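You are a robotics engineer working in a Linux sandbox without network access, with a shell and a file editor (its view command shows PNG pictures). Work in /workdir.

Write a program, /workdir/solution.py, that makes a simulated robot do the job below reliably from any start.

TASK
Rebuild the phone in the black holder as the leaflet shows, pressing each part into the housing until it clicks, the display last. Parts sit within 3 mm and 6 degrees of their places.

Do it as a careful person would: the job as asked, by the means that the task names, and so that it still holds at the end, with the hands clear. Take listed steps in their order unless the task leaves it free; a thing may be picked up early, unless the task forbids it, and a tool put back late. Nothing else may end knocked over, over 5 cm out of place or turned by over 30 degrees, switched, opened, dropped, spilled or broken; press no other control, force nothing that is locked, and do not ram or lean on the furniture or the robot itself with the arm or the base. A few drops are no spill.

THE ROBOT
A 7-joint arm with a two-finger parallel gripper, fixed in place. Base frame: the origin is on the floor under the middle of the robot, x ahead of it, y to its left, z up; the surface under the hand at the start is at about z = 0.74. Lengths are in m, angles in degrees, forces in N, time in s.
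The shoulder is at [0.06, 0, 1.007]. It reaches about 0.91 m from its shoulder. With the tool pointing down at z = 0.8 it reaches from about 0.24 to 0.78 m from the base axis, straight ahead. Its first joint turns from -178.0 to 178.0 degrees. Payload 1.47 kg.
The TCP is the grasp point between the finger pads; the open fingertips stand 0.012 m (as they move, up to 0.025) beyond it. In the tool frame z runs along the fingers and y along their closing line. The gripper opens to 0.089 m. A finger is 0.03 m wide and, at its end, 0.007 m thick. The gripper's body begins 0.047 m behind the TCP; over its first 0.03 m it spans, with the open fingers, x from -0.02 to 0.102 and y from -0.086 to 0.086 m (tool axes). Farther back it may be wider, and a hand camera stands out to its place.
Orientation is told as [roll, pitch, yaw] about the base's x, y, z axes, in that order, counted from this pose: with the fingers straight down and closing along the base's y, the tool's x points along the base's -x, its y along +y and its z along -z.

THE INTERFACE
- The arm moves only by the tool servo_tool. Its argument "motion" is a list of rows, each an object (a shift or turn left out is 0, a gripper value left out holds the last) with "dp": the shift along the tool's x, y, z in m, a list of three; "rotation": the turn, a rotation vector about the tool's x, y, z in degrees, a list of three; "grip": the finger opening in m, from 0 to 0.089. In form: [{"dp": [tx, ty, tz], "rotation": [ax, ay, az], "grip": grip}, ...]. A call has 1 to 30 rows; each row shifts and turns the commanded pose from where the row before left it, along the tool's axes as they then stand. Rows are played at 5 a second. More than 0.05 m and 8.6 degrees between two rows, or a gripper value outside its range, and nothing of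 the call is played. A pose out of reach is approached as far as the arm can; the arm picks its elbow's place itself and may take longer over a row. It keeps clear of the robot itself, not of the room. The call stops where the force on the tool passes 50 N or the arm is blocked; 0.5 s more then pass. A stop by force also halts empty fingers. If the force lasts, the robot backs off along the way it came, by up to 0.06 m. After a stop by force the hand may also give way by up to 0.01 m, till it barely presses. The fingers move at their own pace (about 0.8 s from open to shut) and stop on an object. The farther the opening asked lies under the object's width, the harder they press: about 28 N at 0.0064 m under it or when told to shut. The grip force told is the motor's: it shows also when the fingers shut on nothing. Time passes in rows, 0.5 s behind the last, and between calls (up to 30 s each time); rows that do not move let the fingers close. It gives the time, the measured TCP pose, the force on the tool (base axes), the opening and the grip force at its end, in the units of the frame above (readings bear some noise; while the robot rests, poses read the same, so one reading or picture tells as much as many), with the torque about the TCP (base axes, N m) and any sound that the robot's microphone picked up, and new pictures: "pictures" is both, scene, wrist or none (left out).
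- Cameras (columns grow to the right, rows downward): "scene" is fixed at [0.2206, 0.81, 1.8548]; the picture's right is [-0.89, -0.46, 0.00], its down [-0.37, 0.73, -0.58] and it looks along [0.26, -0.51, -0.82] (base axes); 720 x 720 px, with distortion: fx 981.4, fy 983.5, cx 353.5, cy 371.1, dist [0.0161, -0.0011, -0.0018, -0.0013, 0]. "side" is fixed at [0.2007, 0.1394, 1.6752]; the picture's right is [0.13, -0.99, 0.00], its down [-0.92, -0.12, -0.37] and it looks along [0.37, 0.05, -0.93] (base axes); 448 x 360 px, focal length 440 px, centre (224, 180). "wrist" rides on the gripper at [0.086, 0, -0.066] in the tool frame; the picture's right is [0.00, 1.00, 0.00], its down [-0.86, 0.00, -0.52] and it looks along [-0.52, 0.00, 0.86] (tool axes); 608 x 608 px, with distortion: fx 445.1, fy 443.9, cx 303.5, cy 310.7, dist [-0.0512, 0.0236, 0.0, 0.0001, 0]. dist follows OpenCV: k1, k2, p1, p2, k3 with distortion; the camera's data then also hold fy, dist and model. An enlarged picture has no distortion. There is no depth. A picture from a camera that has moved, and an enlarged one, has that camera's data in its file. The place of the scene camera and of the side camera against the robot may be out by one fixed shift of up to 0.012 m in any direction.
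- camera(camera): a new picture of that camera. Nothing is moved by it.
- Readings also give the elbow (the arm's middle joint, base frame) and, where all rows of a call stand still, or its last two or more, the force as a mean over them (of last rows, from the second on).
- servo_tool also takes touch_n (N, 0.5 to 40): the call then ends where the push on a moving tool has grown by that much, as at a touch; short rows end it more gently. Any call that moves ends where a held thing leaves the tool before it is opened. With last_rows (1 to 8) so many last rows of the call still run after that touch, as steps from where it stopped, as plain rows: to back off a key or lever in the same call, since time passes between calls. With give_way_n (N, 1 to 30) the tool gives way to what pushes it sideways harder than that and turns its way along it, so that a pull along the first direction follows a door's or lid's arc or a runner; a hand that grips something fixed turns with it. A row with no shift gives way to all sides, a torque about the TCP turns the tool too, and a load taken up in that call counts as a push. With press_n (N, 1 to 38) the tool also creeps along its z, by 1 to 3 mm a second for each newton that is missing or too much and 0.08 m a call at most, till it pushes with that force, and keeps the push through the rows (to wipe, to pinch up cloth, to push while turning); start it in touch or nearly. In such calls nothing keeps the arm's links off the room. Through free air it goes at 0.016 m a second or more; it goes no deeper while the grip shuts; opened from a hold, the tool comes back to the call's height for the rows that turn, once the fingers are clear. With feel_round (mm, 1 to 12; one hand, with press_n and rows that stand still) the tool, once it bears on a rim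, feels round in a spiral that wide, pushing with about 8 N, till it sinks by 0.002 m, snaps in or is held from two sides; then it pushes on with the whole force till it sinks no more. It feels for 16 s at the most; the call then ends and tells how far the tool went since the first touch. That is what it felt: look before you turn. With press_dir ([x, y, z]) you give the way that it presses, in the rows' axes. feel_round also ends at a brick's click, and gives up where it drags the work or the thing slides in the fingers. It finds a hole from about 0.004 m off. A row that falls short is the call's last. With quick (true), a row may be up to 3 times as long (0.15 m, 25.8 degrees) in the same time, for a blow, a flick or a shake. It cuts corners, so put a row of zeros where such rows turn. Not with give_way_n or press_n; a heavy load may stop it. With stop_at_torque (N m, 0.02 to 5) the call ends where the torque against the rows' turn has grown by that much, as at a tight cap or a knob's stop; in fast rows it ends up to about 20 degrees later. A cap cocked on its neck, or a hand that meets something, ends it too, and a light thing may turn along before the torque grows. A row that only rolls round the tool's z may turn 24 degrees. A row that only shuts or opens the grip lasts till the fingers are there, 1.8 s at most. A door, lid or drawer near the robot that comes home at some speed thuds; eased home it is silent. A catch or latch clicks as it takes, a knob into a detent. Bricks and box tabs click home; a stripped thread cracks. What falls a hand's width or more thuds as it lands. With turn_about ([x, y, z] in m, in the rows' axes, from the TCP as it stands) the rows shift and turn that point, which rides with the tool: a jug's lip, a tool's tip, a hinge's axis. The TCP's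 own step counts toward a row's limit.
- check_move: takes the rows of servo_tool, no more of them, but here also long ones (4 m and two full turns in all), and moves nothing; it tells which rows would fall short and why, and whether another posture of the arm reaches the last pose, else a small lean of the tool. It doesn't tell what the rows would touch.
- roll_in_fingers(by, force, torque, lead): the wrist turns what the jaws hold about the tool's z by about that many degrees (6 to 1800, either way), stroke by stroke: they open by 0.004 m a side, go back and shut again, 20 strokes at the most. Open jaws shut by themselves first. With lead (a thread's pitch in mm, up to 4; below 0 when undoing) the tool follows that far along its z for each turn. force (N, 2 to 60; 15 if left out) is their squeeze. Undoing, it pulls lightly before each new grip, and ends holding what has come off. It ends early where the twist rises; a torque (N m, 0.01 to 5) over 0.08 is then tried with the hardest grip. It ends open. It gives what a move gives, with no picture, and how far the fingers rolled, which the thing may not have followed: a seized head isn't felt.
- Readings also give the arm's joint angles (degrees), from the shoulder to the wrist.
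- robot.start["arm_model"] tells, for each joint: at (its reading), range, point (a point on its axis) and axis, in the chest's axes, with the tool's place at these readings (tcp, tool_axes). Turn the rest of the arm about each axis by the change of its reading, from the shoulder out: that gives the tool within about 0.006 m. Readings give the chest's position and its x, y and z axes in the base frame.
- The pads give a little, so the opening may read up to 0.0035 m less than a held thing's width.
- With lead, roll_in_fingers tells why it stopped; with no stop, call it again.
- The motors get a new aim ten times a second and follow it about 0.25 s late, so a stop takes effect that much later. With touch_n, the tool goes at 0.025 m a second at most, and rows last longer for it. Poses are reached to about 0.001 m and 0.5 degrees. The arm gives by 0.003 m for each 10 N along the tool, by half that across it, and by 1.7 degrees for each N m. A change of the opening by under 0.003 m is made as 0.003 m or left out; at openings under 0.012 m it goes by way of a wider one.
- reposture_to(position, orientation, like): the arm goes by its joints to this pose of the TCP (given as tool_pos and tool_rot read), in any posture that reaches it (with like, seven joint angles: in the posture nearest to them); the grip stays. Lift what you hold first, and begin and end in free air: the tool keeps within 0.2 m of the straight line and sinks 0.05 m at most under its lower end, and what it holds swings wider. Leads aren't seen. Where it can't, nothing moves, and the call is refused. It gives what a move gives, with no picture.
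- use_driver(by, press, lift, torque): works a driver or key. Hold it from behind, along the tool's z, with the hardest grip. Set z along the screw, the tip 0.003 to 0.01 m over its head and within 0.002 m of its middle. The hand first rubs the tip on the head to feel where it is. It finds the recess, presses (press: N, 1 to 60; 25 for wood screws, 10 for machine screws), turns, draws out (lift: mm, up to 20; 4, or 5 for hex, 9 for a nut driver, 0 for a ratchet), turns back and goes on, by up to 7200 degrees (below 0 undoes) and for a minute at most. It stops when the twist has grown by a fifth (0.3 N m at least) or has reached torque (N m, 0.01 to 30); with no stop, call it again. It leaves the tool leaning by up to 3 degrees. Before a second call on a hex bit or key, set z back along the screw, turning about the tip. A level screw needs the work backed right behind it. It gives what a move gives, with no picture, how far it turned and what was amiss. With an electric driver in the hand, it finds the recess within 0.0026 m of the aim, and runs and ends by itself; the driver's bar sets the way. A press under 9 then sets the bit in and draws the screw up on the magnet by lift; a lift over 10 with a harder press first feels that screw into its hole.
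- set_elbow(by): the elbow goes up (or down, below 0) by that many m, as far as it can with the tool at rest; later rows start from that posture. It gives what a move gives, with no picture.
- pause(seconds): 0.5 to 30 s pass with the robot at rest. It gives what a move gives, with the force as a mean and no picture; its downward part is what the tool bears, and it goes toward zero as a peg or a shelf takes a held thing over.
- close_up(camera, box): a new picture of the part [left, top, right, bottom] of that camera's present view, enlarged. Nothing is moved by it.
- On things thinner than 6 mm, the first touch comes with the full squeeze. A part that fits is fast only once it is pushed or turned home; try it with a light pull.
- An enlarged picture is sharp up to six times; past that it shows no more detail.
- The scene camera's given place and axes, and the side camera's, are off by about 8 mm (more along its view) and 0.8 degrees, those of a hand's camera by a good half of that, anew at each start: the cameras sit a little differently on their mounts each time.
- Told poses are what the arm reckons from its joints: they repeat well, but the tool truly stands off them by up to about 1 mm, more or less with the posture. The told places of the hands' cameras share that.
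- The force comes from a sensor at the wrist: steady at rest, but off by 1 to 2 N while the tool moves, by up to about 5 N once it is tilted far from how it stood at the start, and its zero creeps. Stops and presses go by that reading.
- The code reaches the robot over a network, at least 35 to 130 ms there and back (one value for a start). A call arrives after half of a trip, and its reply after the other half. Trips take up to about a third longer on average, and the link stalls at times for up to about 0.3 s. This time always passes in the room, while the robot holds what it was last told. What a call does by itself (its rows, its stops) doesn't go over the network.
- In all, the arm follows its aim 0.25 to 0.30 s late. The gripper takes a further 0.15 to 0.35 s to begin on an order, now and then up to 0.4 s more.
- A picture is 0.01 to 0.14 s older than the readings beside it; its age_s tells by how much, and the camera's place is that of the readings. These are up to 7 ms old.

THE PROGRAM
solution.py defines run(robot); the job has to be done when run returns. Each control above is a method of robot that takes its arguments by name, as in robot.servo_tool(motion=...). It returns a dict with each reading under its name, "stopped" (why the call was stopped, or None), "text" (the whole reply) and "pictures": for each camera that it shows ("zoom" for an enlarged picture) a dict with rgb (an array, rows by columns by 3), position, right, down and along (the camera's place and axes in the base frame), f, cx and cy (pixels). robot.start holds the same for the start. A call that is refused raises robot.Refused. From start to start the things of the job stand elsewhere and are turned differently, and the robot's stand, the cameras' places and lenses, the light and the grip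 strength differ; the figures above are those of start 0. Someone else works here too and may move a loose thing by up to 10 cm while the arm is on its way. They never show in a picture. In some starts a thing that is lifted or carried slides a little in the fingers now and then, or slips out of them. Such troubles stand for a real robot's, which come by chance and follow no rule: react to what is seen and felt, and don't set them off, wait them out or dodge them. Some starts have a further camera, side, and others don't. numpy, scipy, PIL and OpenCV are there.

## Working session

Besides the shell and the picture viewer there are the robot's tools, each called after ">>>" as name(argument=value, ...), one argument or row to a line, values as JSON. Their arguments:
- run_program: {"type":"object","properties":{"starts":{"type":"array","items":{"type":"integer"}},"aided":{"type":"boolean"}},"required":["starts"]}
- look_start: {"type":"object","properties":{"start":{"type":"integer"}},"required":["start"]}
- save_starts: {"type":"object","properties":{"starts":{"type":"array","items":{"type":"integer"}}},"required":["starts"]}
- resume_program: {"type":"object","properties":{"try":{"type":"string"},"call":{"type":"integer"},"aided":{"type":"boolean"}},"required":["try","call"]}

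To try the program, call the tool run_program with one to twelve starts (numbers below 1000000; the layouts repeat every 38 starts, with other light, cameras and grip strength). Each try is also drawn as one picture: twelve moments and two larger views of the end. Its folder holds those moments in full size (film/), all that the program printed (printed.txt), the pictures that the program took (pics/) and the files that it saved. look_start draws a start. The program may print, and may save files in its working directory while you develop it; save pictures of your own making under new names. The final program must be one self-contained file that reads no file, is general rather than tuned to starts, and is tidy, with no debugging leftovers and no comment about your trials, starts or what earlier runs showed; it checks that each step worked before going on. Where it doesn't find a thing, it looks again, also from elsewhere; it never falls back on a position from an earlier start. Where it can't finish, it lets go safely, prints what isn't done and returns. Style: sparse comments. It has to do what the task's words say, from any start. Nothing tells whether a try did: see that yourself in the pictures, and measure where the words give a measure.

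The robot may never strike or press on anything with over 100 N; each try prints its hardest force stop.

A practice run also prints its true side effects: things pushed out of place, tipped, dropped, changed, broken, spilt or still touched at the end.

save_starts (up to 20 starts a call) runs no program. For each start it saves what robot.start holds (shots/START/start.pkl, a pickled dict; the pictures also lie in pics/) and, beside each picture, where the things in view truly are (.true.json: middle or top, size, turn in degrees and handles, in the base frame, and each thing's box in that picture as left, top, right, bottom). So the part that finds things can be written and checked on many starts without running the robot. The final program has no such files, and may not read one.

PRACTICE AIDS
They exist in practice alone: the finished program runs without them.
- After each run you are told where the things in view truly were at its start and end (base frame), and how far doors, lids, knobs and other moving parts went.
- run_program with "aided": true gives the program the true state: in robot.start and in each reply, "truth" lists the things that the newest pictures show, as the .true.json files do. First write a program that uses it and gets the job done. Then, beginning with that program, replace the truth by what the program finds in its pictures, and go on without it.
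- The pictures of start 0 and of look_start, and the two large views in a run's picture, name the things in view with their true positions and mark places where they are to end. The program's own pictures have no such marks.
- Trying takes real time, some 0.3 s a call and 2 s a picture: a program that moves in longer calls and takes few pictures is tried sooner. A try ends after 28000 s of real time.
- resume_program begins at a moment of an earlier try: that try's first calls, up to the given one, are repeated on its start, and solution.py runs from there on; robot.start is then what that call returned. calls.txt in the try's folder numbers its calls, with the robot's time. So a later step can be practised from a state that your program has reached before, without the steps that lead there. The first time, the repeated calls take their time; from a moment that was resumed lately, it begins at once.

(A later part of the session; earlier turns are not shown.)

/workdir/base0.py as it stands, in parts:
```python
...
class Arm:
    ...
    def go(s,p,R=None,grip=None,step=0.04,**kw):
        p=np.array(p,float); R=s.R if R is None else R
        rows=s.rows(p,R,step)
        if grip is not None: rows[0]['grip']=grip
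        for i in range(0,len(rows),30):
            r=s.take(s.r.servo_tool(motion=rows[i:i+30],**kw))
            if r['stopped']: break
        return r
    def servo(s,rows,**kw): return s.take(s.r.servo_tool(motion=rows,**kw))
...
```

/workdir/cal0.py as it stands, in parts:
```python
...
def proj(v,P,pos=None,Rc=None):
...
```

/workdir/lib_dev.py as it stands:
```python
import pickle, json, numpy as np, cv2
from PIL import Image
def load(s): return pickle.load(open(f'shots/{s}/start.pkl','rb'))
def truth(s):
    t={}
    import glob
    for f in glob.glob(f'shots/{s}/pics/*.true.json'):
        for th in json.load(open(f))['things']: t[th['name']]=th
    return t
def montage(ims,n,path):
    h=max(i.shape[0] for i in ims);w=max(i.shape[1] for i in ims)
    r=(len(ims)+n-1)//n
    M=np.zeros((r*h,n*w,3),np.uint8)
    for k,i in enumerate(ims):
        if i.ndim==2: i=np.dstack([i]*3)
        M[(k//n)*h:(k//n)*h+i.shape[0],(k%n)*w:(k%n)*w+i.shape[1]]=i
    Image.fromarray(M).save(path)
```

View /workdir/m.png

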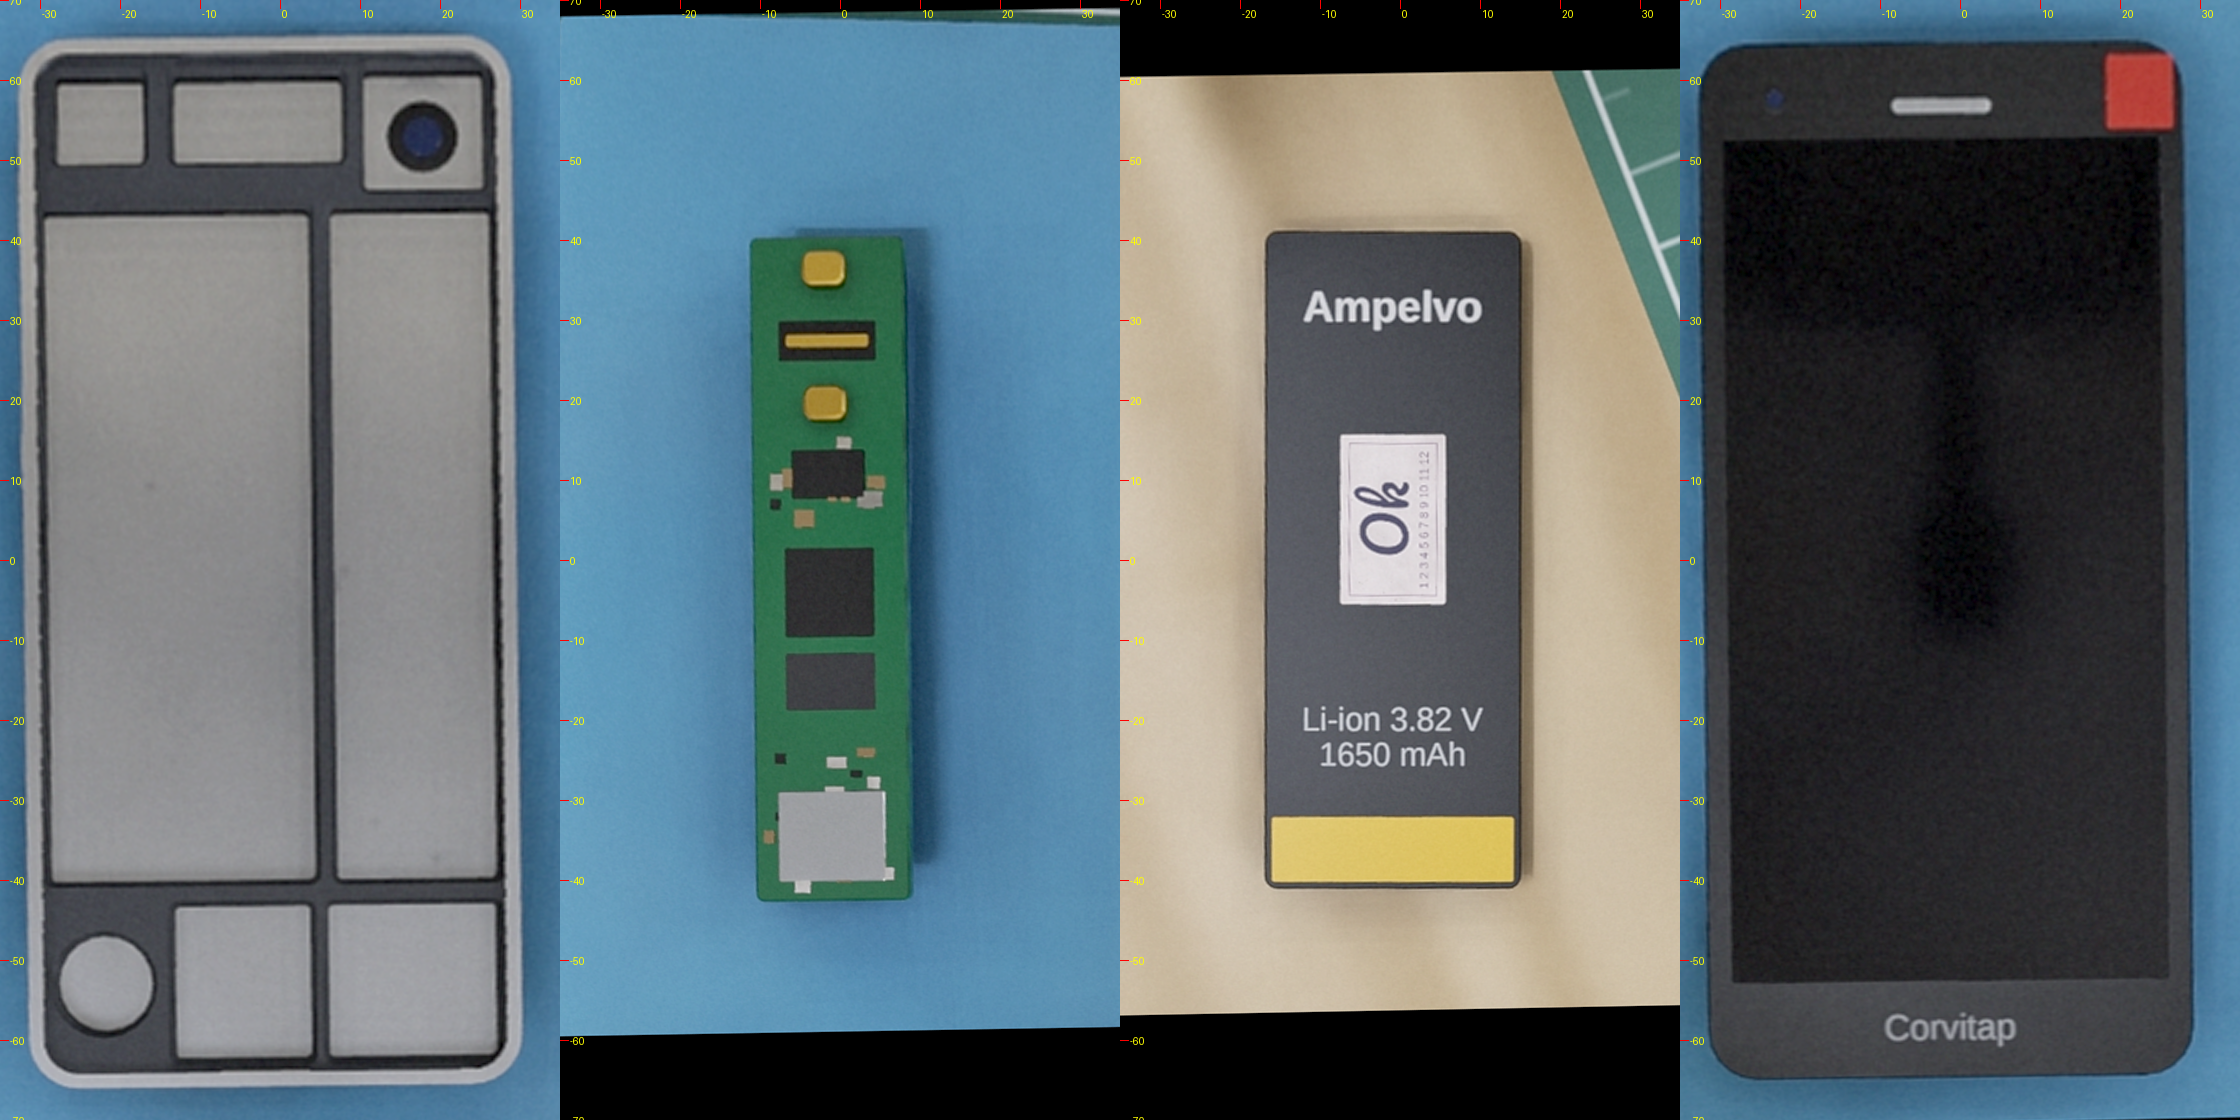

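View /workdir/m2.png

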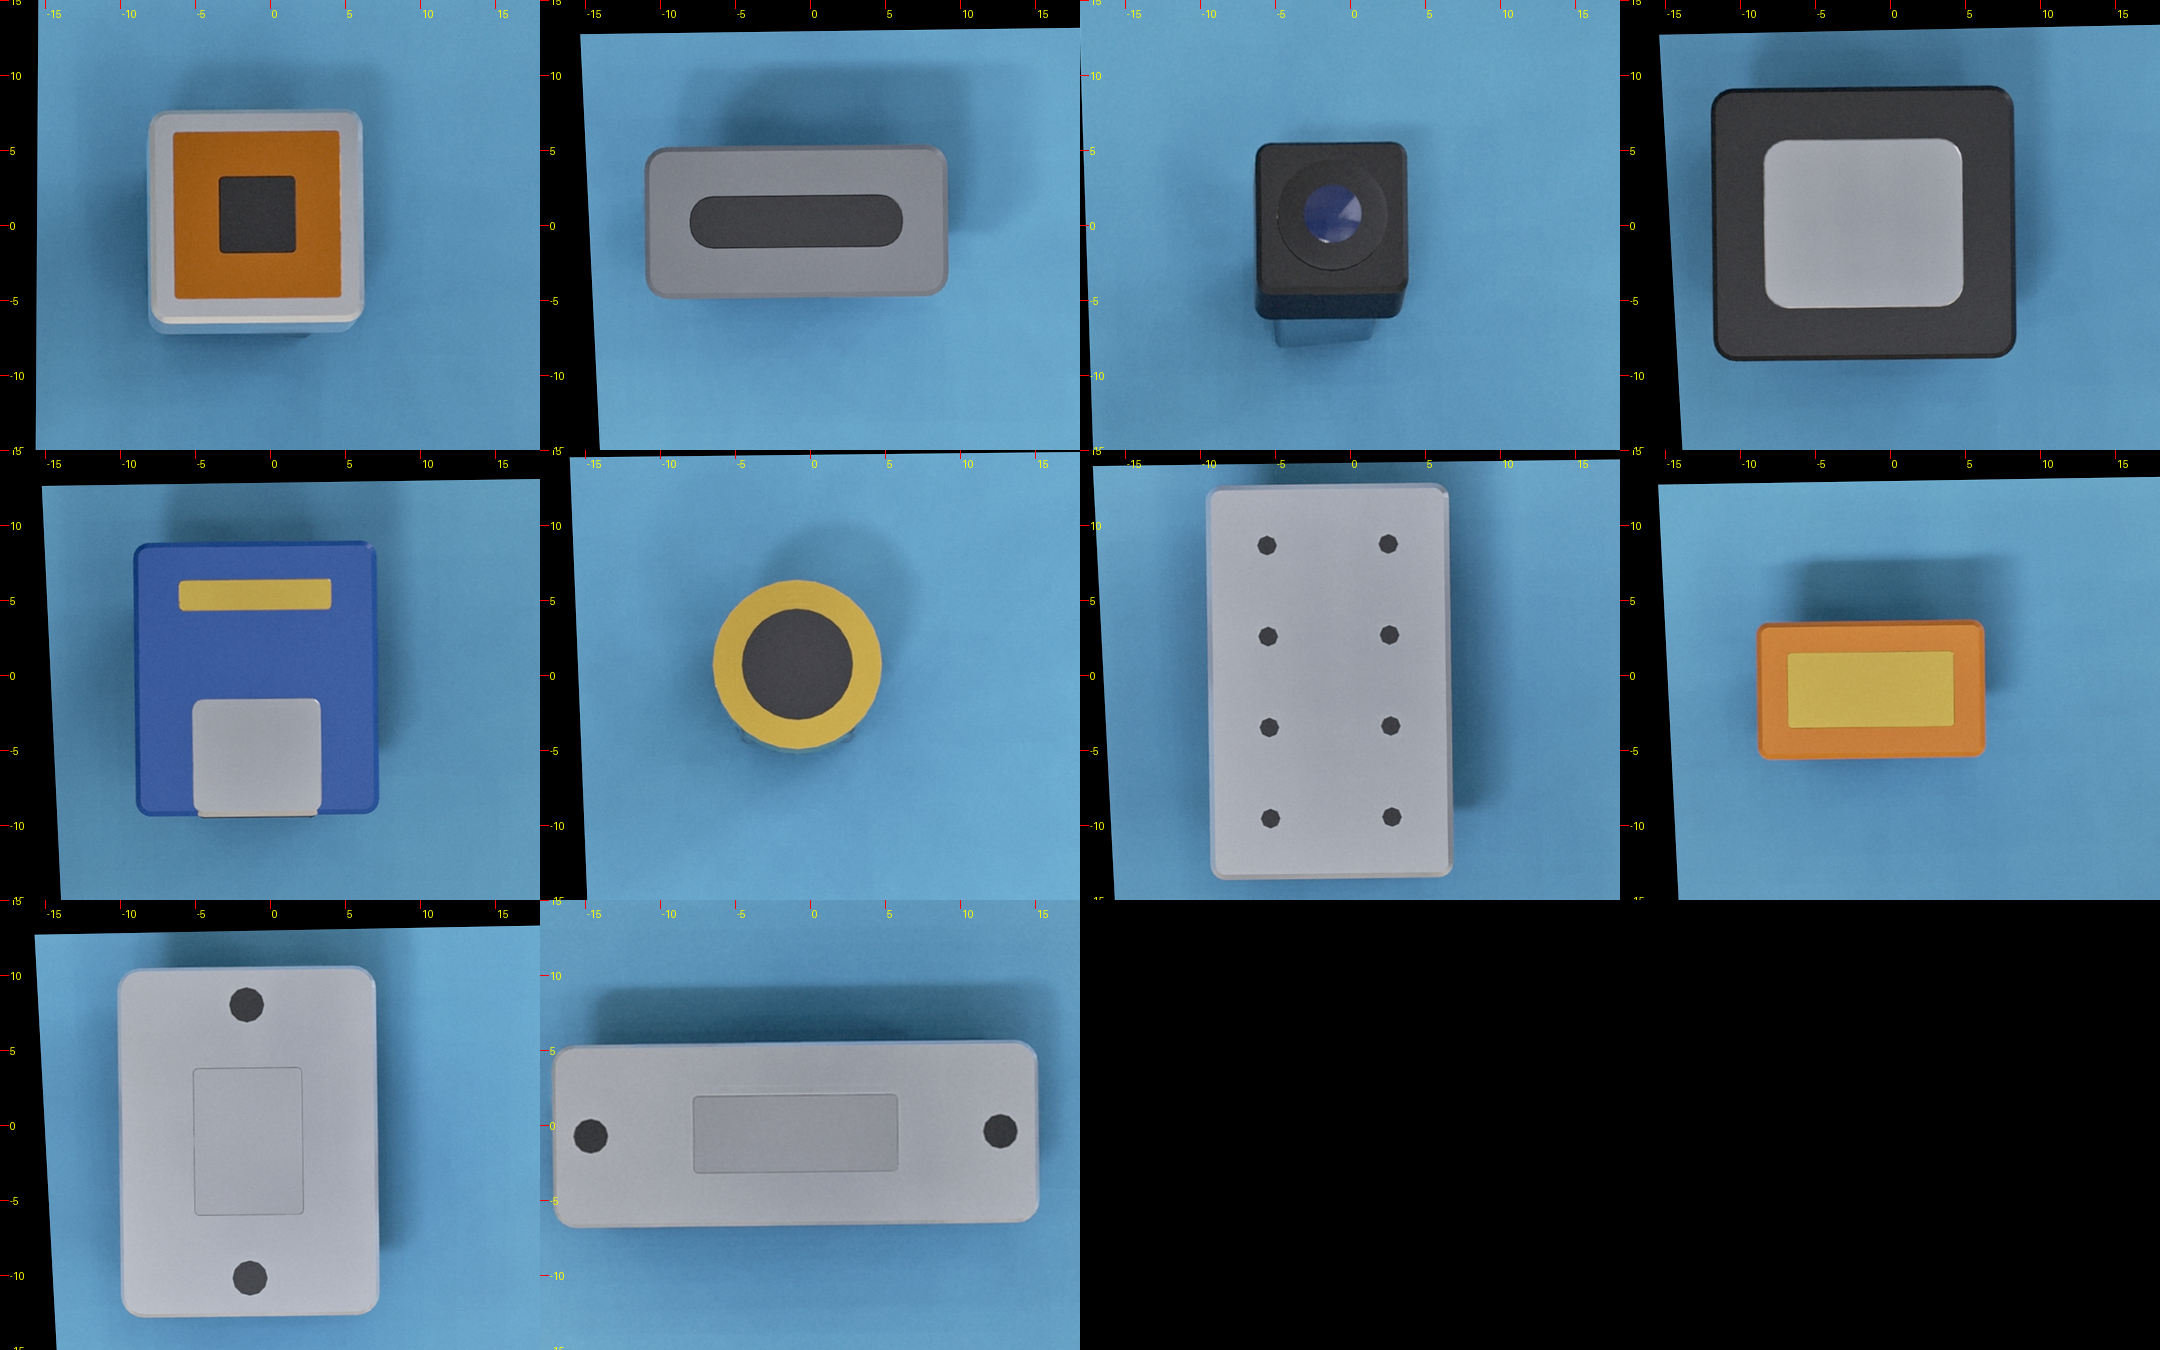

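```bash
cd /workdir; cat > t4.py <<'E'
def run(robot):
    a=Arm(robot)
    rng=np.random.default_rng(0)
    az=np.degrees(np.arctan2(a.p[1],a.p[0]-0.06))
    a.go([a.p[0],a.p[1],0.9]); a.servo([{}]*5)
    log=[(np.zeros(3),np.zeros(3),a.p,a.R)]
    for k in range(110):
        dp=rng.uniform(-1,1,3)*0.0025 if k<60 or k>=90 else np.zeros(3)
        ro=rng.uniform(-1,1,3)*1.3 if k>=60 else np.zeros(3)
        a.servo([{'dp':list(dp),'rotation':list(ro)}])
        log.append((dp,ro,a.p,a.R))
    pickle.dump(log,open('log.pkl','wb'))
E
cat base0.py t4.py > solution.py
```

```text
(no output)
```

>>> run_program(
  starts=[19,5],
)

```text
start 19: the program ran to its end; ended at 99 s after 112 calls; force stops 0; side effects: none; picture: runs/007_start19/film.png
truly, at the start (base frame, m): phone housing middle [0.684, 0.01, 0.755], turned -87.0 degrees; main board middle [0.686, 0.165, 0.754], turned -87.0 degrees; flat battery middle [0.433, -0.02, 0.742], turned -21.0 degrees; main camera middle [0.634, -0.323, 0.754], turned -80.0 degrees; earpiece middle [0.564, -0.328, 0.754], turned -90.0 degrees; selfie camera middle [0.638, -0.378, 0.754], turned -91.0 degrees; loudspeaker middle [0.474, -0.255, 0.754], turned -81.0 degrees; charging module middle [0.479, -0.324, 0.754], turned -92.0 degrees; vibration motor middle [0.568, -0.383, 0.754], turned -86.0 degrees; shield can middle [0.559, -0.003, 0.753], turned -85.0 degrees; display link middle [0.558, 0.052, 0.753], turned -94.0 degrees; link cover middle [0.557, 0.107, 0.752], turned -86.0 degrees; motor bracket middle [0.555, 0.167, 0.752], turned -93.0 degrees; display panel middle [0.598, -0.244, 0.752], turned -88.0 degrees; small parts board middle [0.558, -0.309, 0.746], turned -86.0 degrees
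truly, at the end (base frame, m): phone housing middle [0.684, 0.01, 0.755], turned -87.0 degrees; main board middle [0.686, 0.165, 0.754], turned -87.0 degrees; flat battery middle [0.433, -0.02, 0.742], turned -21.0 degrees; main camera middle [0.634, -0.323, 0.754], turned -80.0 degrees; earpiece middle [0.564, -0.328, 0.754], turned -90.0 degrees; selfie camera middle [0.638, -0.378, 0.754], turned -91.0 degrees; loudspeaker middle [0.474, -0.255, 0.754], turned -81.0 degrees; charging module middle [0.479, -0.324, 0.754], turned -92.0 degrees; vibration motor middle [0.568, -0.383, 0.754], turned -86.0 degrees; shield can middle [0.559, -0.003, 0.753], turned -85.0 degrees; display link middle [0.558, 0.052, 0.753], turned -94.0 degrees; link cover middle [0.557, 0.107, 0.752], turned -86.0 degrees; motor bracket middle [0.555, 0.167, 0.752], turned -93.0 degrees; display panel middle [0.598, -0.244, 0.752], turned -88.0 degrees; small parts board middle [0.558, -0.309, 0.746], turned -86.0 degrees; large parts board middle [0.637, 0.084, 0.746], turned -89.0 degrees

start 5: the program ran to its end; ended at 98 s after 112 calls; force stops 0; side effects: none; picture: runs/007_start5/film.png
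truly, at the start (base frame, m): phone housing middle [0.288, -0.617, 0.755], turned -179.0 degrees; main board middle [0.443, -0.626, 0.754], turned -179.0 degrees; flat battery middle [0.253, -0.297, 0.742], turned 77.0 degrees; main camera middle [-0.011, -0.645, 0.754], turned -159.0 degrees; earpiece middle [-0.029, -0.577, 0.754], turned -169.0 degrees; selfie camera middle [-0.064, -0.659, 0.754], turned -170.0 degrees; loudspeaker middle [0.026, -0.474, 0.754], turned -160.0 degrees; charging module middle [-0.042, -0.492, 0.754], turned -171.0 degrees; vibration motor middle [-0.082, -0.591, 0.754], turned -165.0 degrees; shield can middle [0.282, -0.492, 0.753], turned -177.0 degrees; display link middle [0.337, -0.493, 0.753], turned 174.0 degrees; link cover middle [0.391, -0.495, 0.752], turned -179.0 degrees; motor bracket middle [0.451, -0.496, 0.752], turned 175.0 degrees; display panel middle [0.061, -0.594, 0.752], turned -167.0 degrees; large parts board middle [0.365, -0.574, 0.746], turned 179.0 degrees; small parts board middle [-0.011, -0.567, 0.746], turned -165.0 degrees
truly, at the end (base frame, m): phone housing middle [0.288, -0.617, 0.755], turned -179.0 degrees; main board middle [0.443, -0.626, 0.754], turned -179.0 degrees; flat battery middle [0.253, -0.297, 0.742], turned 77.0 degrees; main camera middle [-0.011, -0.645, 0.754], turned -159.0 degrees; earpiece middle [-0.029, -0.577, 0.754], turned -169.0 degrees; selfie camera middle [-0.064, -0.659, 0.754], turned -170.0 degrees; loudspeaker middle [0.026, -0.474, 0.754], turned -160.0 degrees; charging module middle [-0.042, -0.492, 0.754], turned -171.0 degrees; vibration motor middle [-0.082, -0.591, 0.754], turned -165.0 degrees; shield can middle [0.282, -0.492, 0.753], turned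 -177.0 degrees; display link middle [0.337, -0.493, 0.753], turned 174.0 degrees; link cover middle [0.391, -0.495, 0.752], turned -179.0 degrees; motor bracket middle [0.451, -0.496, 0.752], turned 175.0 degrees; display panel middle [0.061, -0.594, 0.752], turned -167.0 degrees; large parts board middle [0.365, -0.574, 0.746], turned 179.0 degrees; small parts board middle [-0.011, -0.567, 0.746], turned -165.0 degrees
```

```bash
cd /workdir; ls runs; python3 -c "import matplotlib" ; cat > an4.py <<'E'
from base0 import *
import glob
for f in sorted(glob.glob('runs/00[78]*/log.pkl')):
    L=pickle.load(open(f,'rb'))
    p=L[0][2].copy();R=L[0][3].copy();C=[];M=[];CR=[];MR=[]
    for dp,ro,mp,mR in L:
        p=p+R@dp;R=R@Rot.from_rotvec(ro,degrees=True).as_matrix()
        C.append(p*1000);M.append(mp*1000);CR.append(Rot.from_matrix(R@L[0][3].T).as_rotvec(degrees=True));MR.append(Rot.from_matrix(mR@L[0][3].T).as_rotvec(degrees=True))
    C,M,CR,MR=map(np.array,(C,M,CR,MR))
    C+=(M-C).mean(0);CR+=(MR-CR)[61:].mean(0)
    print(f,(M-C)[:61].std(0),(M-C)[61:91].std(0),(M-C)[91:].std(0),(MR-CR)[61:].std(0))
    best=[]
    for ang in range(0,90,3):
        Q=Rot.from_euler('z',ang,degrees=True).as_matrix()
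        d=np.diff(M[:61],axis=0)@Q
        best.append((np.mean((abs(d[:,:2])>0.3)&(abs(d[:,:2])<0.75)),ang))
    print(sorted(best)[:4])
    Q=Rot.from_euler('z',min(best)[1],degrees=True).as_matrix()
    want=((C[1:61]-M[:60])@Q);got=np.diff(M[:61],axis=0)@Q
    for nm,w,g,ed in(('pos',want,got,[0,.3,.5,.7,1,1.3,1.6,2,2.4,4]),('rot',(CR[61:]-MR[60:-1])@Q,np.diff(MR[60:],axis=0)@Q,[0,.15,.25,.35,.5,.65,.8,1,1.2,2])):
        w=w.ravel();g=g.ravel()*np.sign(w);w=abs(w)
        for lo,hi in zip(ed,ed[1:]):
            k=(w>=lo)&(w<hi); print(nm,lo,hi,k.sum(),'err %.2f +- %.2f'%((g-w)[k].mean(),(g-w)[k].std()),np.round(g[k][:12],1))
E
python3 an4.py
```

```text
003_start10
004_start19
005_start19
006_start19
007_start19
007_start5
runs/007_start19/log.pkl [0.26358111 0.35069304 0.27408295] [0.25525586 0.24485824 0.15088627] [0.27917573 0.24173722 0.3174688 ] [0.13739117 0.13710699 0.12419789]
[(np.float64(0.075), 45), (np.float64(0.08333333333333333), 48), (np.float64(0.11666666666666667), 39), (np.float64(0.11666666666666667), 51)]
pos 0 0.3 26 err -0.17 +- 0.18 [-0.   0.1  0.3  0.1  0.1 -0.2 -0.1  0.1  0.1  0.   0.   0. ]
pos 0.3 0.5 9 err -0.19 +- 0.32 [ 0.1 -0.   0.9  0.4  0.  -0.2 -0.1  0.2  0.4]
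pos 0.5 0.7 13 err -0.01 +- 0.42 [0.1 0.1 0.8 0.9 0.6 0.1 1.2 1.1 0.  1.  0.4 0.5]
pos 0.7 1 24 err 0.07 +- 0.25 [0.8 0.7 1.2 0.9 0.9 0.7 1.1 1.  0.8 1.  1.3 0.8]
pos 1 1.3 26 err -0.02 +- 0.21 [1.  1.2 1.1 1.1 1.1 1.1 0.8 1.2 1.1 1.2 1.1 1.3]
pos 1.3 1.6 17 err -0.08 +- 0.29 [1.3 1.2 1.4 1.3 1.8 1.5 1.2 1.5 1.9 0.9 1.3 1.2]
pos 1.6 2 20 err -0.06 +- 0.41 [2.3 0.9 1.8 1.5 1.3 1.2 2.1 1.4 2.1 1.9 2.4 1.7]
pos 2 2.4 20 err -0.09 +- 0.18 [2.  2.2 2.2 2.1 2.1 2.2 2.1 2.1 2.1 2.1 2.3 2.2]
pos 2.4 4 25 err -0.08 +- 0.35 [3.  3.4 2.7 3.3 2.3 2.5 2.4 2.3 2.4 2.2 2.4 3.7]
rot 0 0.15 17 err -0.05 +- 0.09 [ 0.1  0.1  0.  -0.   0.1  0.1  0.  -0.1  0.   0.   0.1 -0. ]
rot 0.15 0.25 11 err -0.09 +- 0.13 [ 0.1  0.   0.1 -0.   0.1  0.1  0.   0.1  0.5  0.4  0. ]
rot 0.25 0.35 8 err 0.13 +- 0.08 [0.5 0.4 0.5 0.2 0.5 0.4 0.4 0.5]
rot 0.35 0.5 11 err 0.09 +- 0.07 [0.5 0.5 0.5 0.5 0.5 0.6 0.5 0.4 0.6 0.5 0.5]
rot 0.5 0.65 22 err -0.06 +- 0.09 [0.5 0.6 0.7 0.5 0.5 0.5 0.5 0.4 0.5 0.5 0.5 0.5]
rot 0.65 0.8 24 err -0.12 +- 0.12 [0.7 0.4 0.4 0.7 0.5 0.6 0.6 0.4 0.7 0.7 0.6 0.5]
rot 0.8 1 25 err 0.01 +- 0.15 [1.  0.6 0.7 1.1 0.8 0.9 0.5 1.  0.6 1.  0.8 0.7]
rot 1 1.2 17 err -0.03 +- 0.07 [1.1 1.1 1.  0.9 1.  1.  1.  1.  1.  1.1 1.1 1. ]
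rot 1.2 2 15 err -0.05 +- 0.11 [1.  1.2 1.1 1.1 1.5 1.3 1.4 1.6 1.1 1.4 1.3 1.5]
runs/007_start5/log.pkl [0.30444499 0.28620213 0.35411071] [0.21625602 0.20387905 0.14161764] [0.30764603 0.36431546 0.35762761] [0.12386973 0.14042669 0.13476537]
[(np.float64(0.058333333333333334), 54), (np.float64(0.06666666666666667), 51), (np.float64(0.09166666666666666), 57), (np.float64(0.11666666666666667), 48)]
pos 0 0.3 24 err -0.05 +- 0.25 [-0.   0.1  0.2 -0.1  0.8  0.1  0.3 -0.2  0.3 -0.1  0.3 -0. ]
pos 0.3 0.5 17 err 0.00 +- 0.50 [-0.3  0.8  0.3  1.   0.4  1.2  0.   0.1 -0.3  0.9  0.  -0. ]
pos 0.5 0.7 18 err -0.12 +- 0.41 [-0.1  0.1  0.   0.8  0.2  0.2 -0.2  0.8  0.7  1.   1.2  0.5]
pos 0.7 1 23 err 0.11 +- 0.27 [0.9 0.5 1.3 1.  1.2 1.4 1.2 1.3 0.6 0.7 1.  1. ]
pos 1 1.3 17 err -0.04 +- 0.17 [0.9 1.3 0.9 0.8 1.  1.  1.2 1.2 1.2 1.4 1.3 0.8]
pos 1.3 1.6 14 err -0.22 +- 0.26 [1.1 0.8 0.9 2.1 1.2 1.1 1.6 1.5 1.2 1.3 1.2 0.9]
pos 1.6 2 24 err 0.01 +- 0.41 [1.7 2.6 1.9 2.  1.5 1.9 1.6 1.  1.3 1.  2.  2. ]
pos 2 2.4 20 err 0.09 +- 0.19 [2.3 2.2 2.2 2.1 2.3 2.2 2.2 2.4 2.2 2.3 2.1 2.4]
pos 2.4 4 23 err -0.04 +- 0.34 [2.3 2.3 2.4 2.8 3.1 2.3 3.2 3.2 2.4 2.1 2.1 2.9]
rot 0 0.15 15 err -0.06 +- 0.08 [ 0.1  0.  -0.  -0.1  0.1  0.   0.  -0.  -0.1 -0.   0.  -0. ]
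rot 0.15 0.25 9 err -0.13 +- 0.12 [-0.1 -0.  -0.   0.3  0.2  0.1  0.1  0.  -0. ]
rot 0.25 0.35 8 err -0.01 +- 0.21 [-0.  -0.   0.1  0.5  0.6  0.5  0.2  0.5]
rot 0.35 0.5 19 err 0.07 +- 0.10 [0.5 0.5 0.6 0.5 0.6 0.5 0.5 0.6 0.5 0.6 0.5 0.4]
rot 0.5 0.65 18 err 0.02 +- 0.11 [0.6 0.4 0.6 0.5 0.7 0.8 0.5 0.6 0.6 0.7 0.6 0.6]
rot 0.65 0.8 28 err -0.09 +- 0.12 [0.5 0.6 0.6 0.6 0.7 0.5 0.5 0.7 0.5 0.7 0.5 0.5]
rot 0.8 1 20 err -0.01 +- 0.14 [1.1 1.  1.  1.  0.7 0.7 0.7 0.8 1.  1.  0.8 1. ]
rot 1 1.2 15 err -0.07 +- 0.07 [1.  1.  0.9 1.  1.1 1.  1.1 1.  1.  1.  1.  1. ]
rot 1.2 2 18 err -0.05 +- 0.10 [1.1 1.3 1.3 1.  1.1 1.3 1.6 1.5 1.5 1.4 1.3 1.2]Traceback (most recent call last):
  File "<string>", line 1, in <module>
    import matplotlib
ModuleNotFoundError: No module named 'matplotlib'
```

```bash
cd /workdir; python3 -c "
from lib_dev import *
for s in (19,5):
    d=load(s)
    for c in ('scene','side'):
        r=d['pictures'][c]['right']; print(s,c,np.degrees(np.arctan2(r[1],r[0]))%90)
for s in range(40):
    t=truth(s);d=load(s)
    def f(n):
        if n not in t: return n+' ?'
        c=t[n]['centre'];az=np.degrees(np.arctan2(c[1],c[0]-.06))
        return '%s r=%.3f az=%4.0f rel=%4.0f'%(n[:4],np.hypot(c[0]-.06,c[1]),az,(t[n]['yaw']+90-az+180)%360-180)
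    b=t['flat battery']
    print(s,'side' in d['pictures'],'|'.join(f(n) for n in ('phone housing','main board','display panel','selfie camera','flat battery')),b['tilt'],b['foot_top_z'],[(k,v['tilt'],v['foot_top_z']) for k,v in t.items() if k!='flat battery' and 'plug' not in k and 'parts' not in k and (v['tilt'] or v['foot_top_z'][0] not in(.752,.75))], d['pictures']['wrist']['f'],d['pictures']['wrist']['rgb'].shape[0])
"; ls -la --time-style=full-iso runs/007*/log.pkl runs/007*/film.png
```

```text
19 scene 46.507222611177006
19 side 76.2319464012422
5 scene 52.431058623704615
5 side 50.95005315800202
0 True phon r=0.689 az=  28 rel= -26|main r=0.777 az=  38 rel= -36|disp r=0.569 az=   4 rel=  -1|self r=0.617 az=  -9 rel=   9|flat r=0.430 az=  29 rel=-107 0 [0.74, 0.745] [] 445.1 608
1 True phon r=0.668 az= -53 rel= -13|main r=0.729 az= -41 rel= -25|disp r=0.607 az= -85 rel=  -0|self r=0.657 az= -97 rel=   9|flat r=0.741 az= -45 rel=-170 10 [0.744, 0.76] [] 445.1 608
2 True phon r=0.658 az=  22 rel= -41|main r=0.775 az=  30 rel= -49|disp r=0.606 az=  -6 rel=  11|self r=0.678 az= -17 rel=  19|flat r=0.835 az=  30 rel=-174 11 [0.74, 0.761] [] 445.1 608
3 True phon r=0.650 az= -54 rel= -55|main r=0.787 az= -48 rel= -61|disp r=0.556 az= -86 rel= -33|self r=0.529 az=-101 rel= -21|flat r=0.709 az= -70 rel=-111 0 [0.74, 0.745] [] 445.1 608
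4 True phon r=0.673 az=  29 rel= -11|main r=0.730 az=  41 rel= -23|disp r=0.509 az=   5 rel= -39|self r=0.468 az= -11 rel= -26|flat r=0.864 az=  39 rel=-108 0 [0.74, 0.745] [] 445.1 608
5 True phon r=0.658 az= -70 rel= -19|main r=0.734 az= -59 rel= -30|disp r=0.594 az= -90 rel=  13|self r=0.671 az=-101 rel=  21|flat r=0.354 az= -57 rel=-136 0 [0.74, 0.745] [] 445.1 608
6 True phon r=0.678 az=  34 rel= -15|main r=0.743 az=  45 rel= -26|disp r=0.580 az=   4 rel= -15|self r=0.594 az=  -9 rel=  -5|flat r=0.648 az=  55 rel= -98 12 [0.74, 0.761] [('phone clip', 0, [0.744, 0.832])] 445.1 608
7 True phon r=0.615 az= -57 rel= -30|main r=0.712 az= -47 rel= -40|disp r=0.623 az= -85 rel= -10|self r=0.651 az= -98 rel=  -0|flat r=0.612 az= -81 rel=-131 0 [0.754, 0.759] [] 445.1 608
8 True phon r=0.681 az=  32 rel= -35|main r=0.787 az=  41 rel= -44|disp r=0.577 az=  12 rel= -16|self r=0.591 az=  -2 rel=  -5|flat r=0.722 az=  10 rel=-141 0 [0.74, 0.745] [] 445.1 608
9 True phon r=0.741 az=  29 rel= -18|main r=0.810 az=  39 rel= -28|disp r=0.624 az=   4 rel= -11|self r=0.648 az=  -9 rel=  -1|flat r=0.642 az=  41 rel= -49 14 [0.74, 0.763] [('link cover', 6, [0.752, 0.754])] 445.1 608
10 True phon r=0.655 az=   5 rel=  -5|main r=0.696 az=  18 rel= -18|disp r=0.601 az= -21 rel=  10|self r=0.670 az= -32 rel=  18|flat r=0.622 az=  28 rel=  69 3 [0.74, 0.749] [] 445.1 608
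11 True phon r=0.617 az= -58 rel= -19|main r=0.692 az= -46 rel= -31|disp r=0.536 az= -88 rel= -32|self r=0.512 az=-104 rel= -19|flat r=0.724 az= -41 rel=-106 3 [0.74, 0.749] [('red cased phone', 0, [0.79, 0.804])] 445.1 608
12 True phon r=0.593 az=  13 rel= -35|main r=0.702 az=  23 rel= -45|disp r=0.658 az= -12 rel=  -4|self r=0.698 az= -24 rel=   5|flat r=0.643 az=  28 rel= 103 6 [0.744, 0.758] [('motor bracket', 6, [0.752, 0.754]), ('phone clip', 0, [0.744, 0.832])] 445.1 608
13 True phon r=0.688 az= -63 rel= -25|main r=0.775 az= -53 rel= -35|disp r=0.589 az= -89 rel= -11|self r=0.613 az=-102 rel=  -1|flat r=0.633 az= -41 rel=  -0 3 [0.74, 0.749] [] 445.1 608
14 True phon r=0.618 az=  35 rel= -26|main r=0.709 az=  46 rel= -37|disp r=0.515 az=   7 rel=  -7|self r=0.551 az=  -7 rel=   4|flat r=0.708 az=  47 rel= 175 20 [0.742, 0.77] [('phone clip', 0, [0.744, 0.832])] 445.1 608
15 True phon r=0.576 az=  24 rel= -45|main r=0.700 az=  32 rel= -53|disp r=0.611 az=  -9 rel=  -1|self r=0.658 az= -21 rel=   8|flat r=0.562 az=  43 rel=  65 0 [0.744, 0.749] [] 445.1 608
16 True phon r=0.668 az=  36 rel= -57|main r=0.806 az=  41 rel= -62|disp r=0.608 az=   7 rel= -10|self r=0.634 az=  -5 rel=  -1|flat r=0.466 az=  40 rel= -32 0 [0.74, 0.745] [] 445.1 608
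17 True phon r=0.630 az=  25 rel= -35|main r=0.737 az=  35 rel= -45|disp r=0.549 az=  -4 rel= -26|self r=0.539 az= -19 rel= -14|flat r=0.518 az=  31 rel= 139 24 [0.744, 0.761] [('shield can', 17, [0.751, 0.759])] 445.1 608
18 True phon r=0.681 az=  21 rel= -27|main r=0.773 az=  31 rel= -37|disp r=0.562 az=   0 rel=  29|self r=0.665 az=  -9 rel=  35|flat r=0.827 az=  38 rel= -35 0 [0.74, 0.745] [] 445.1 608
19 True phon r=0.624 az=   1 rel=   2|main r=0.647 az=  15 rel= -12|disp r=0.591 az= -24 rel=  26|self r=0.691 az= -33 rel=  32|flat r=0.374 az=  -3 rel=  72 0 [0.74, 0.745] [] 445.1 608
20 True phon r=0.692 az=  28 rel= -25|main r=0.779 az=  38 rel= -35|disp r=0.568 az=   6 rel=  16|self r=0.650 az=  -5 rel=  24|flat r=0.776 az=  35 rel= 137 16 [0.744, 0.757] [('phone clip', 0, [0.744, 0.832])] 445.1 608
21 True phon r=0.638 az= -57 rel= -41|main r=0.756 az= -48 rel= -50|disp r=0.571 az= -82 rel= -10|self r=0.599 az= -96 rel=   1|flat r=0.686 az= -43 rel= -43 0 [0.744, 0.749] [] 445.1 608
-rw-r--r-- 1 agent agent 1164939 1970-01-01 00:00:00.000000000 +0000 runs/007_start19/film.png
-rw-r--r-- 1 agent agent   29981 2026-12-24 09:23:57.249153477 +0000 runs/007_start19/log.pkl
-rw-r--r-- 1 agent agent 1158481 1970-01-01 00:00:00.000000000 +0000 runs/007_start5/film.png
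-rw-r--r-- 1 agent agent   29981 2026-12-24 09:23:58.752364992 +0000 runs/007_start5/log.pklTraceback (most recent call last):
  File "<string>", line 14, in <module>
    print(s,'side' in d['pictures'],'|'.join(f(n) for n in ('phone housing','main board','display panel','selfie camera','flat battery')),b['tilt'],b['foot_top_z'],[(k,v['tilt'],v['foot_top_z']) for k,v in t.items() if k!='flat battery' and 'plug' not in k and 'parts' not in k and (v['tilt'] or v['foot_top_z'][0] not in(.752,.75))], d['pictures']['wrist']['f'],d['pictures']['wrist']['rgb'].shape[0])
                                                                                                                                                                                                                                                                                           ~^^^^^^^^
KeyError: 'tilt'
```

```bash
cd /workdir; python3 -c "
from lib_dev import *
for s in range(22,40):
    t=truth(s);d=load(s)
    def f(n):
        if n not in t: return n+' ?'
        c=t[n]['centre'];az=np.degrees(np.arctan2(c[1],c[0]-.06))
        return '%s r=%.3f az=%4.0f rel=%4.0f'%(n[:4],np.hypot(c[0]-.06,c[1]),az,(t[n]['yaw']+90-az+180)%360-180)
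    b=t['flat battery']
    print(s,'side' in d['pictures'],'|'.join(f(n) for n in ('phone housing','main board','selfie camera','flat battery')),b['tilt'],b['foot_top_z'],[(k,v['tilt'],v['foot_top_z']) for k,v in t.items() if 'tilt' in v and k!='flat battery' and 'plug' not in k and 'parts' not in k and 'phone ' not in k and (v['tilt'] or v['foot_top_z'][0] not in(.752,.75))])
print([v for v in truth(22).values() if 'tilt' not in v])
from cal0 import proj
ims=[]
for s in range(40):
    t=truth(s);d=load(s);best=None
    cam='side' if s in(1,) else 'scene'
    v=d['pictures'][cam];c=np.array(t['flat battery']['centre'])
    u=proj(v,c)[0];h=int(v['f']*0.1/np.linalg.norm(c-v['position']))
    im=cv2.getRectSubPix(v['rgb'],(2*h,2*h),tuple(u));im=cv2.resize(im,(270,270),interpolation=cv2.INTER_CUBIC)
    cv2.putText(im,str(s),(5,25),0,.8,(255,0,0),2);ims.append(im)
montage(ims,8,'m.png')
"
```

```text
22 True phon r=0.645 az=  18 rel= -13|main r=0.707 az=  31 rel= -26|self r=0.689 az= -15 rel=   4|flat r=0.622 az=  32 rel= 154 6 [0.744, 0.758] []
23 True phon r=0.651 az=  31 rel=  -6|main r=0.693 az=  43 rel= -18|self r=0.597 az= -12 rel= -15|flat r=0.511 az=  54 rel= 106 3 [0.74, 0.749] []
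24 True phon r=0.741 az=  33 rel=  -2|main r=0.772 az=  44 rel= -14|self r=0.660 az=  -2 rel=  -8|flat r=0.712 az=  42 rel=  32 17 [0.744, 0.758] []
25 True phon r=0.631 az=  33 rel= -12|main r=0.688 az=  45 rel= -24|self r=0.645 az=  -7 rel=   2|flat r=0.562 az=  14 rel=  70 0 [0.754, 0.759] []
26 True phon r=0.589 az= -61 rel=  -6|main r=0.637 az= -47 rel= -20|self r=0.542 az=-104 rel=  -4|flat r=0.544 az= -45 rel= -59 7 [0.744, 0.758] []
27 True phon r=0.684 az=  31 rel=  -8|main r=0.732 az=  43 rel= -20|self r=0.646 az=  -5 rel=  23|flat r=0.717 az=  43 rel= 126 0 [0.755, 0.759] []
28 True phon r=0.734 az=  27 rel=   5|main r=0.750 az=  39 rel=  -7|self r=0.673 az= -15 rel=   3|flat r=0.756 az=  42 rel= 158 20 [0.741, 0.76] [('red button', 0, [0.744, 0.755])]
29 True phon r=0.689 az=  24 rel=   3|main r=0.708 az=  37 rel= -10|self r=0.666 az= -16 rel=   3|flat r=0.578 az=   1 rel= -91 0 [0.754, 0.759] []
30 True phon r=0.674 az=  25 rel= -38|main r=0.786 az=  34 rel= -47|self r=0.614 az= -16 rel=  -6|flat r=0.696 az=  38 rel= 170 8 [0.744, 0.76] []
31 True phon r=0.610 az=  17 rel= -23|main r=0.694 az=  29 rel= -35|self r=0.657 az= -24 rel=  16|flat r=0.701 az=  34 rel= 148 6 [0.74, 0.749] [('red button', 0, [0.744, 0.755])]
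32 True phon r=0.646 az= -65 rel=  -0|main r=0.676 az= -51 rel= -14|self r=0.572 az=-103 rel=   8|flat r=0.483 az= -53 rel= 143 5 [0.74, 0.752] []
33 True phon r=0.692 az=  35 rel= -46|main r=0.817 az=  42 rel= -53|self r=0.585 az=  -2 rel= -17|flat r=0.693 az=  49 rel=  55 14 [0.743, 0.763] [('link cover', 14, [0.752, 0.758])]
34 True phon r=0.641 az= -61 rel= -11|main r=0.697 az= -49 rel= -23|self r=0.578 az= -99 rel=  11|flat r=0.692 az= -36 rel= 135 0 [0.74, 0.745] []
35 True phon r=0.653 az=  26 rel= -25|main r=0.740 az=  37 rel= -36|self r=0.606 az=  -6 rel=  -1|flat r=0.486 az=  24 rel= 144 0 [0.74, 0.745] []
36 True phon r=0.654 az=  32 rel= -30|main r=0.752 az=  42 rel= -39|self r=0.691 az=  -1 rel=   6|flat r=0.761 az=  36 rel=-102 13 [0.743, 0.76] []
37 True phon r=0.670 az=  35 rel=  -9|main r=0.720 az=  47 rel= -21|self r=0.517 az= -12 rel= -25|flat r=0.663 az=  54 rel=-134 4 [0.74, 0.751] []
38 True phon r=0.689 az=  28 rel= -26|main r=0.777 az=  38 rel= -36|self r=0.617 az=  -9 rel=   9|flat r=0.430 az=  29 rel=-107 0 [0.74, 0.745] []
39 True phon r=0.668 az= -53 rel= -13|main r=0.729 az= -41 rel= -25|self r=0.657 az= -97 rel=   9|flat r=0.741 az= -45 rel=-170 10 [0.744, 0.76] [('red cased phone', 0, [0.79, 0.804])]
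[{'name': 'green usb cable', 'centre': [0.402, -0.485, 0.742], 'corners': [[0.356, -0.468, 0.742], [0.36, -0.502, 0.742], [0.464, -0.507, 0.744], [0.461, -0.463, 0.744]], 'top_z': 0.744}]
```

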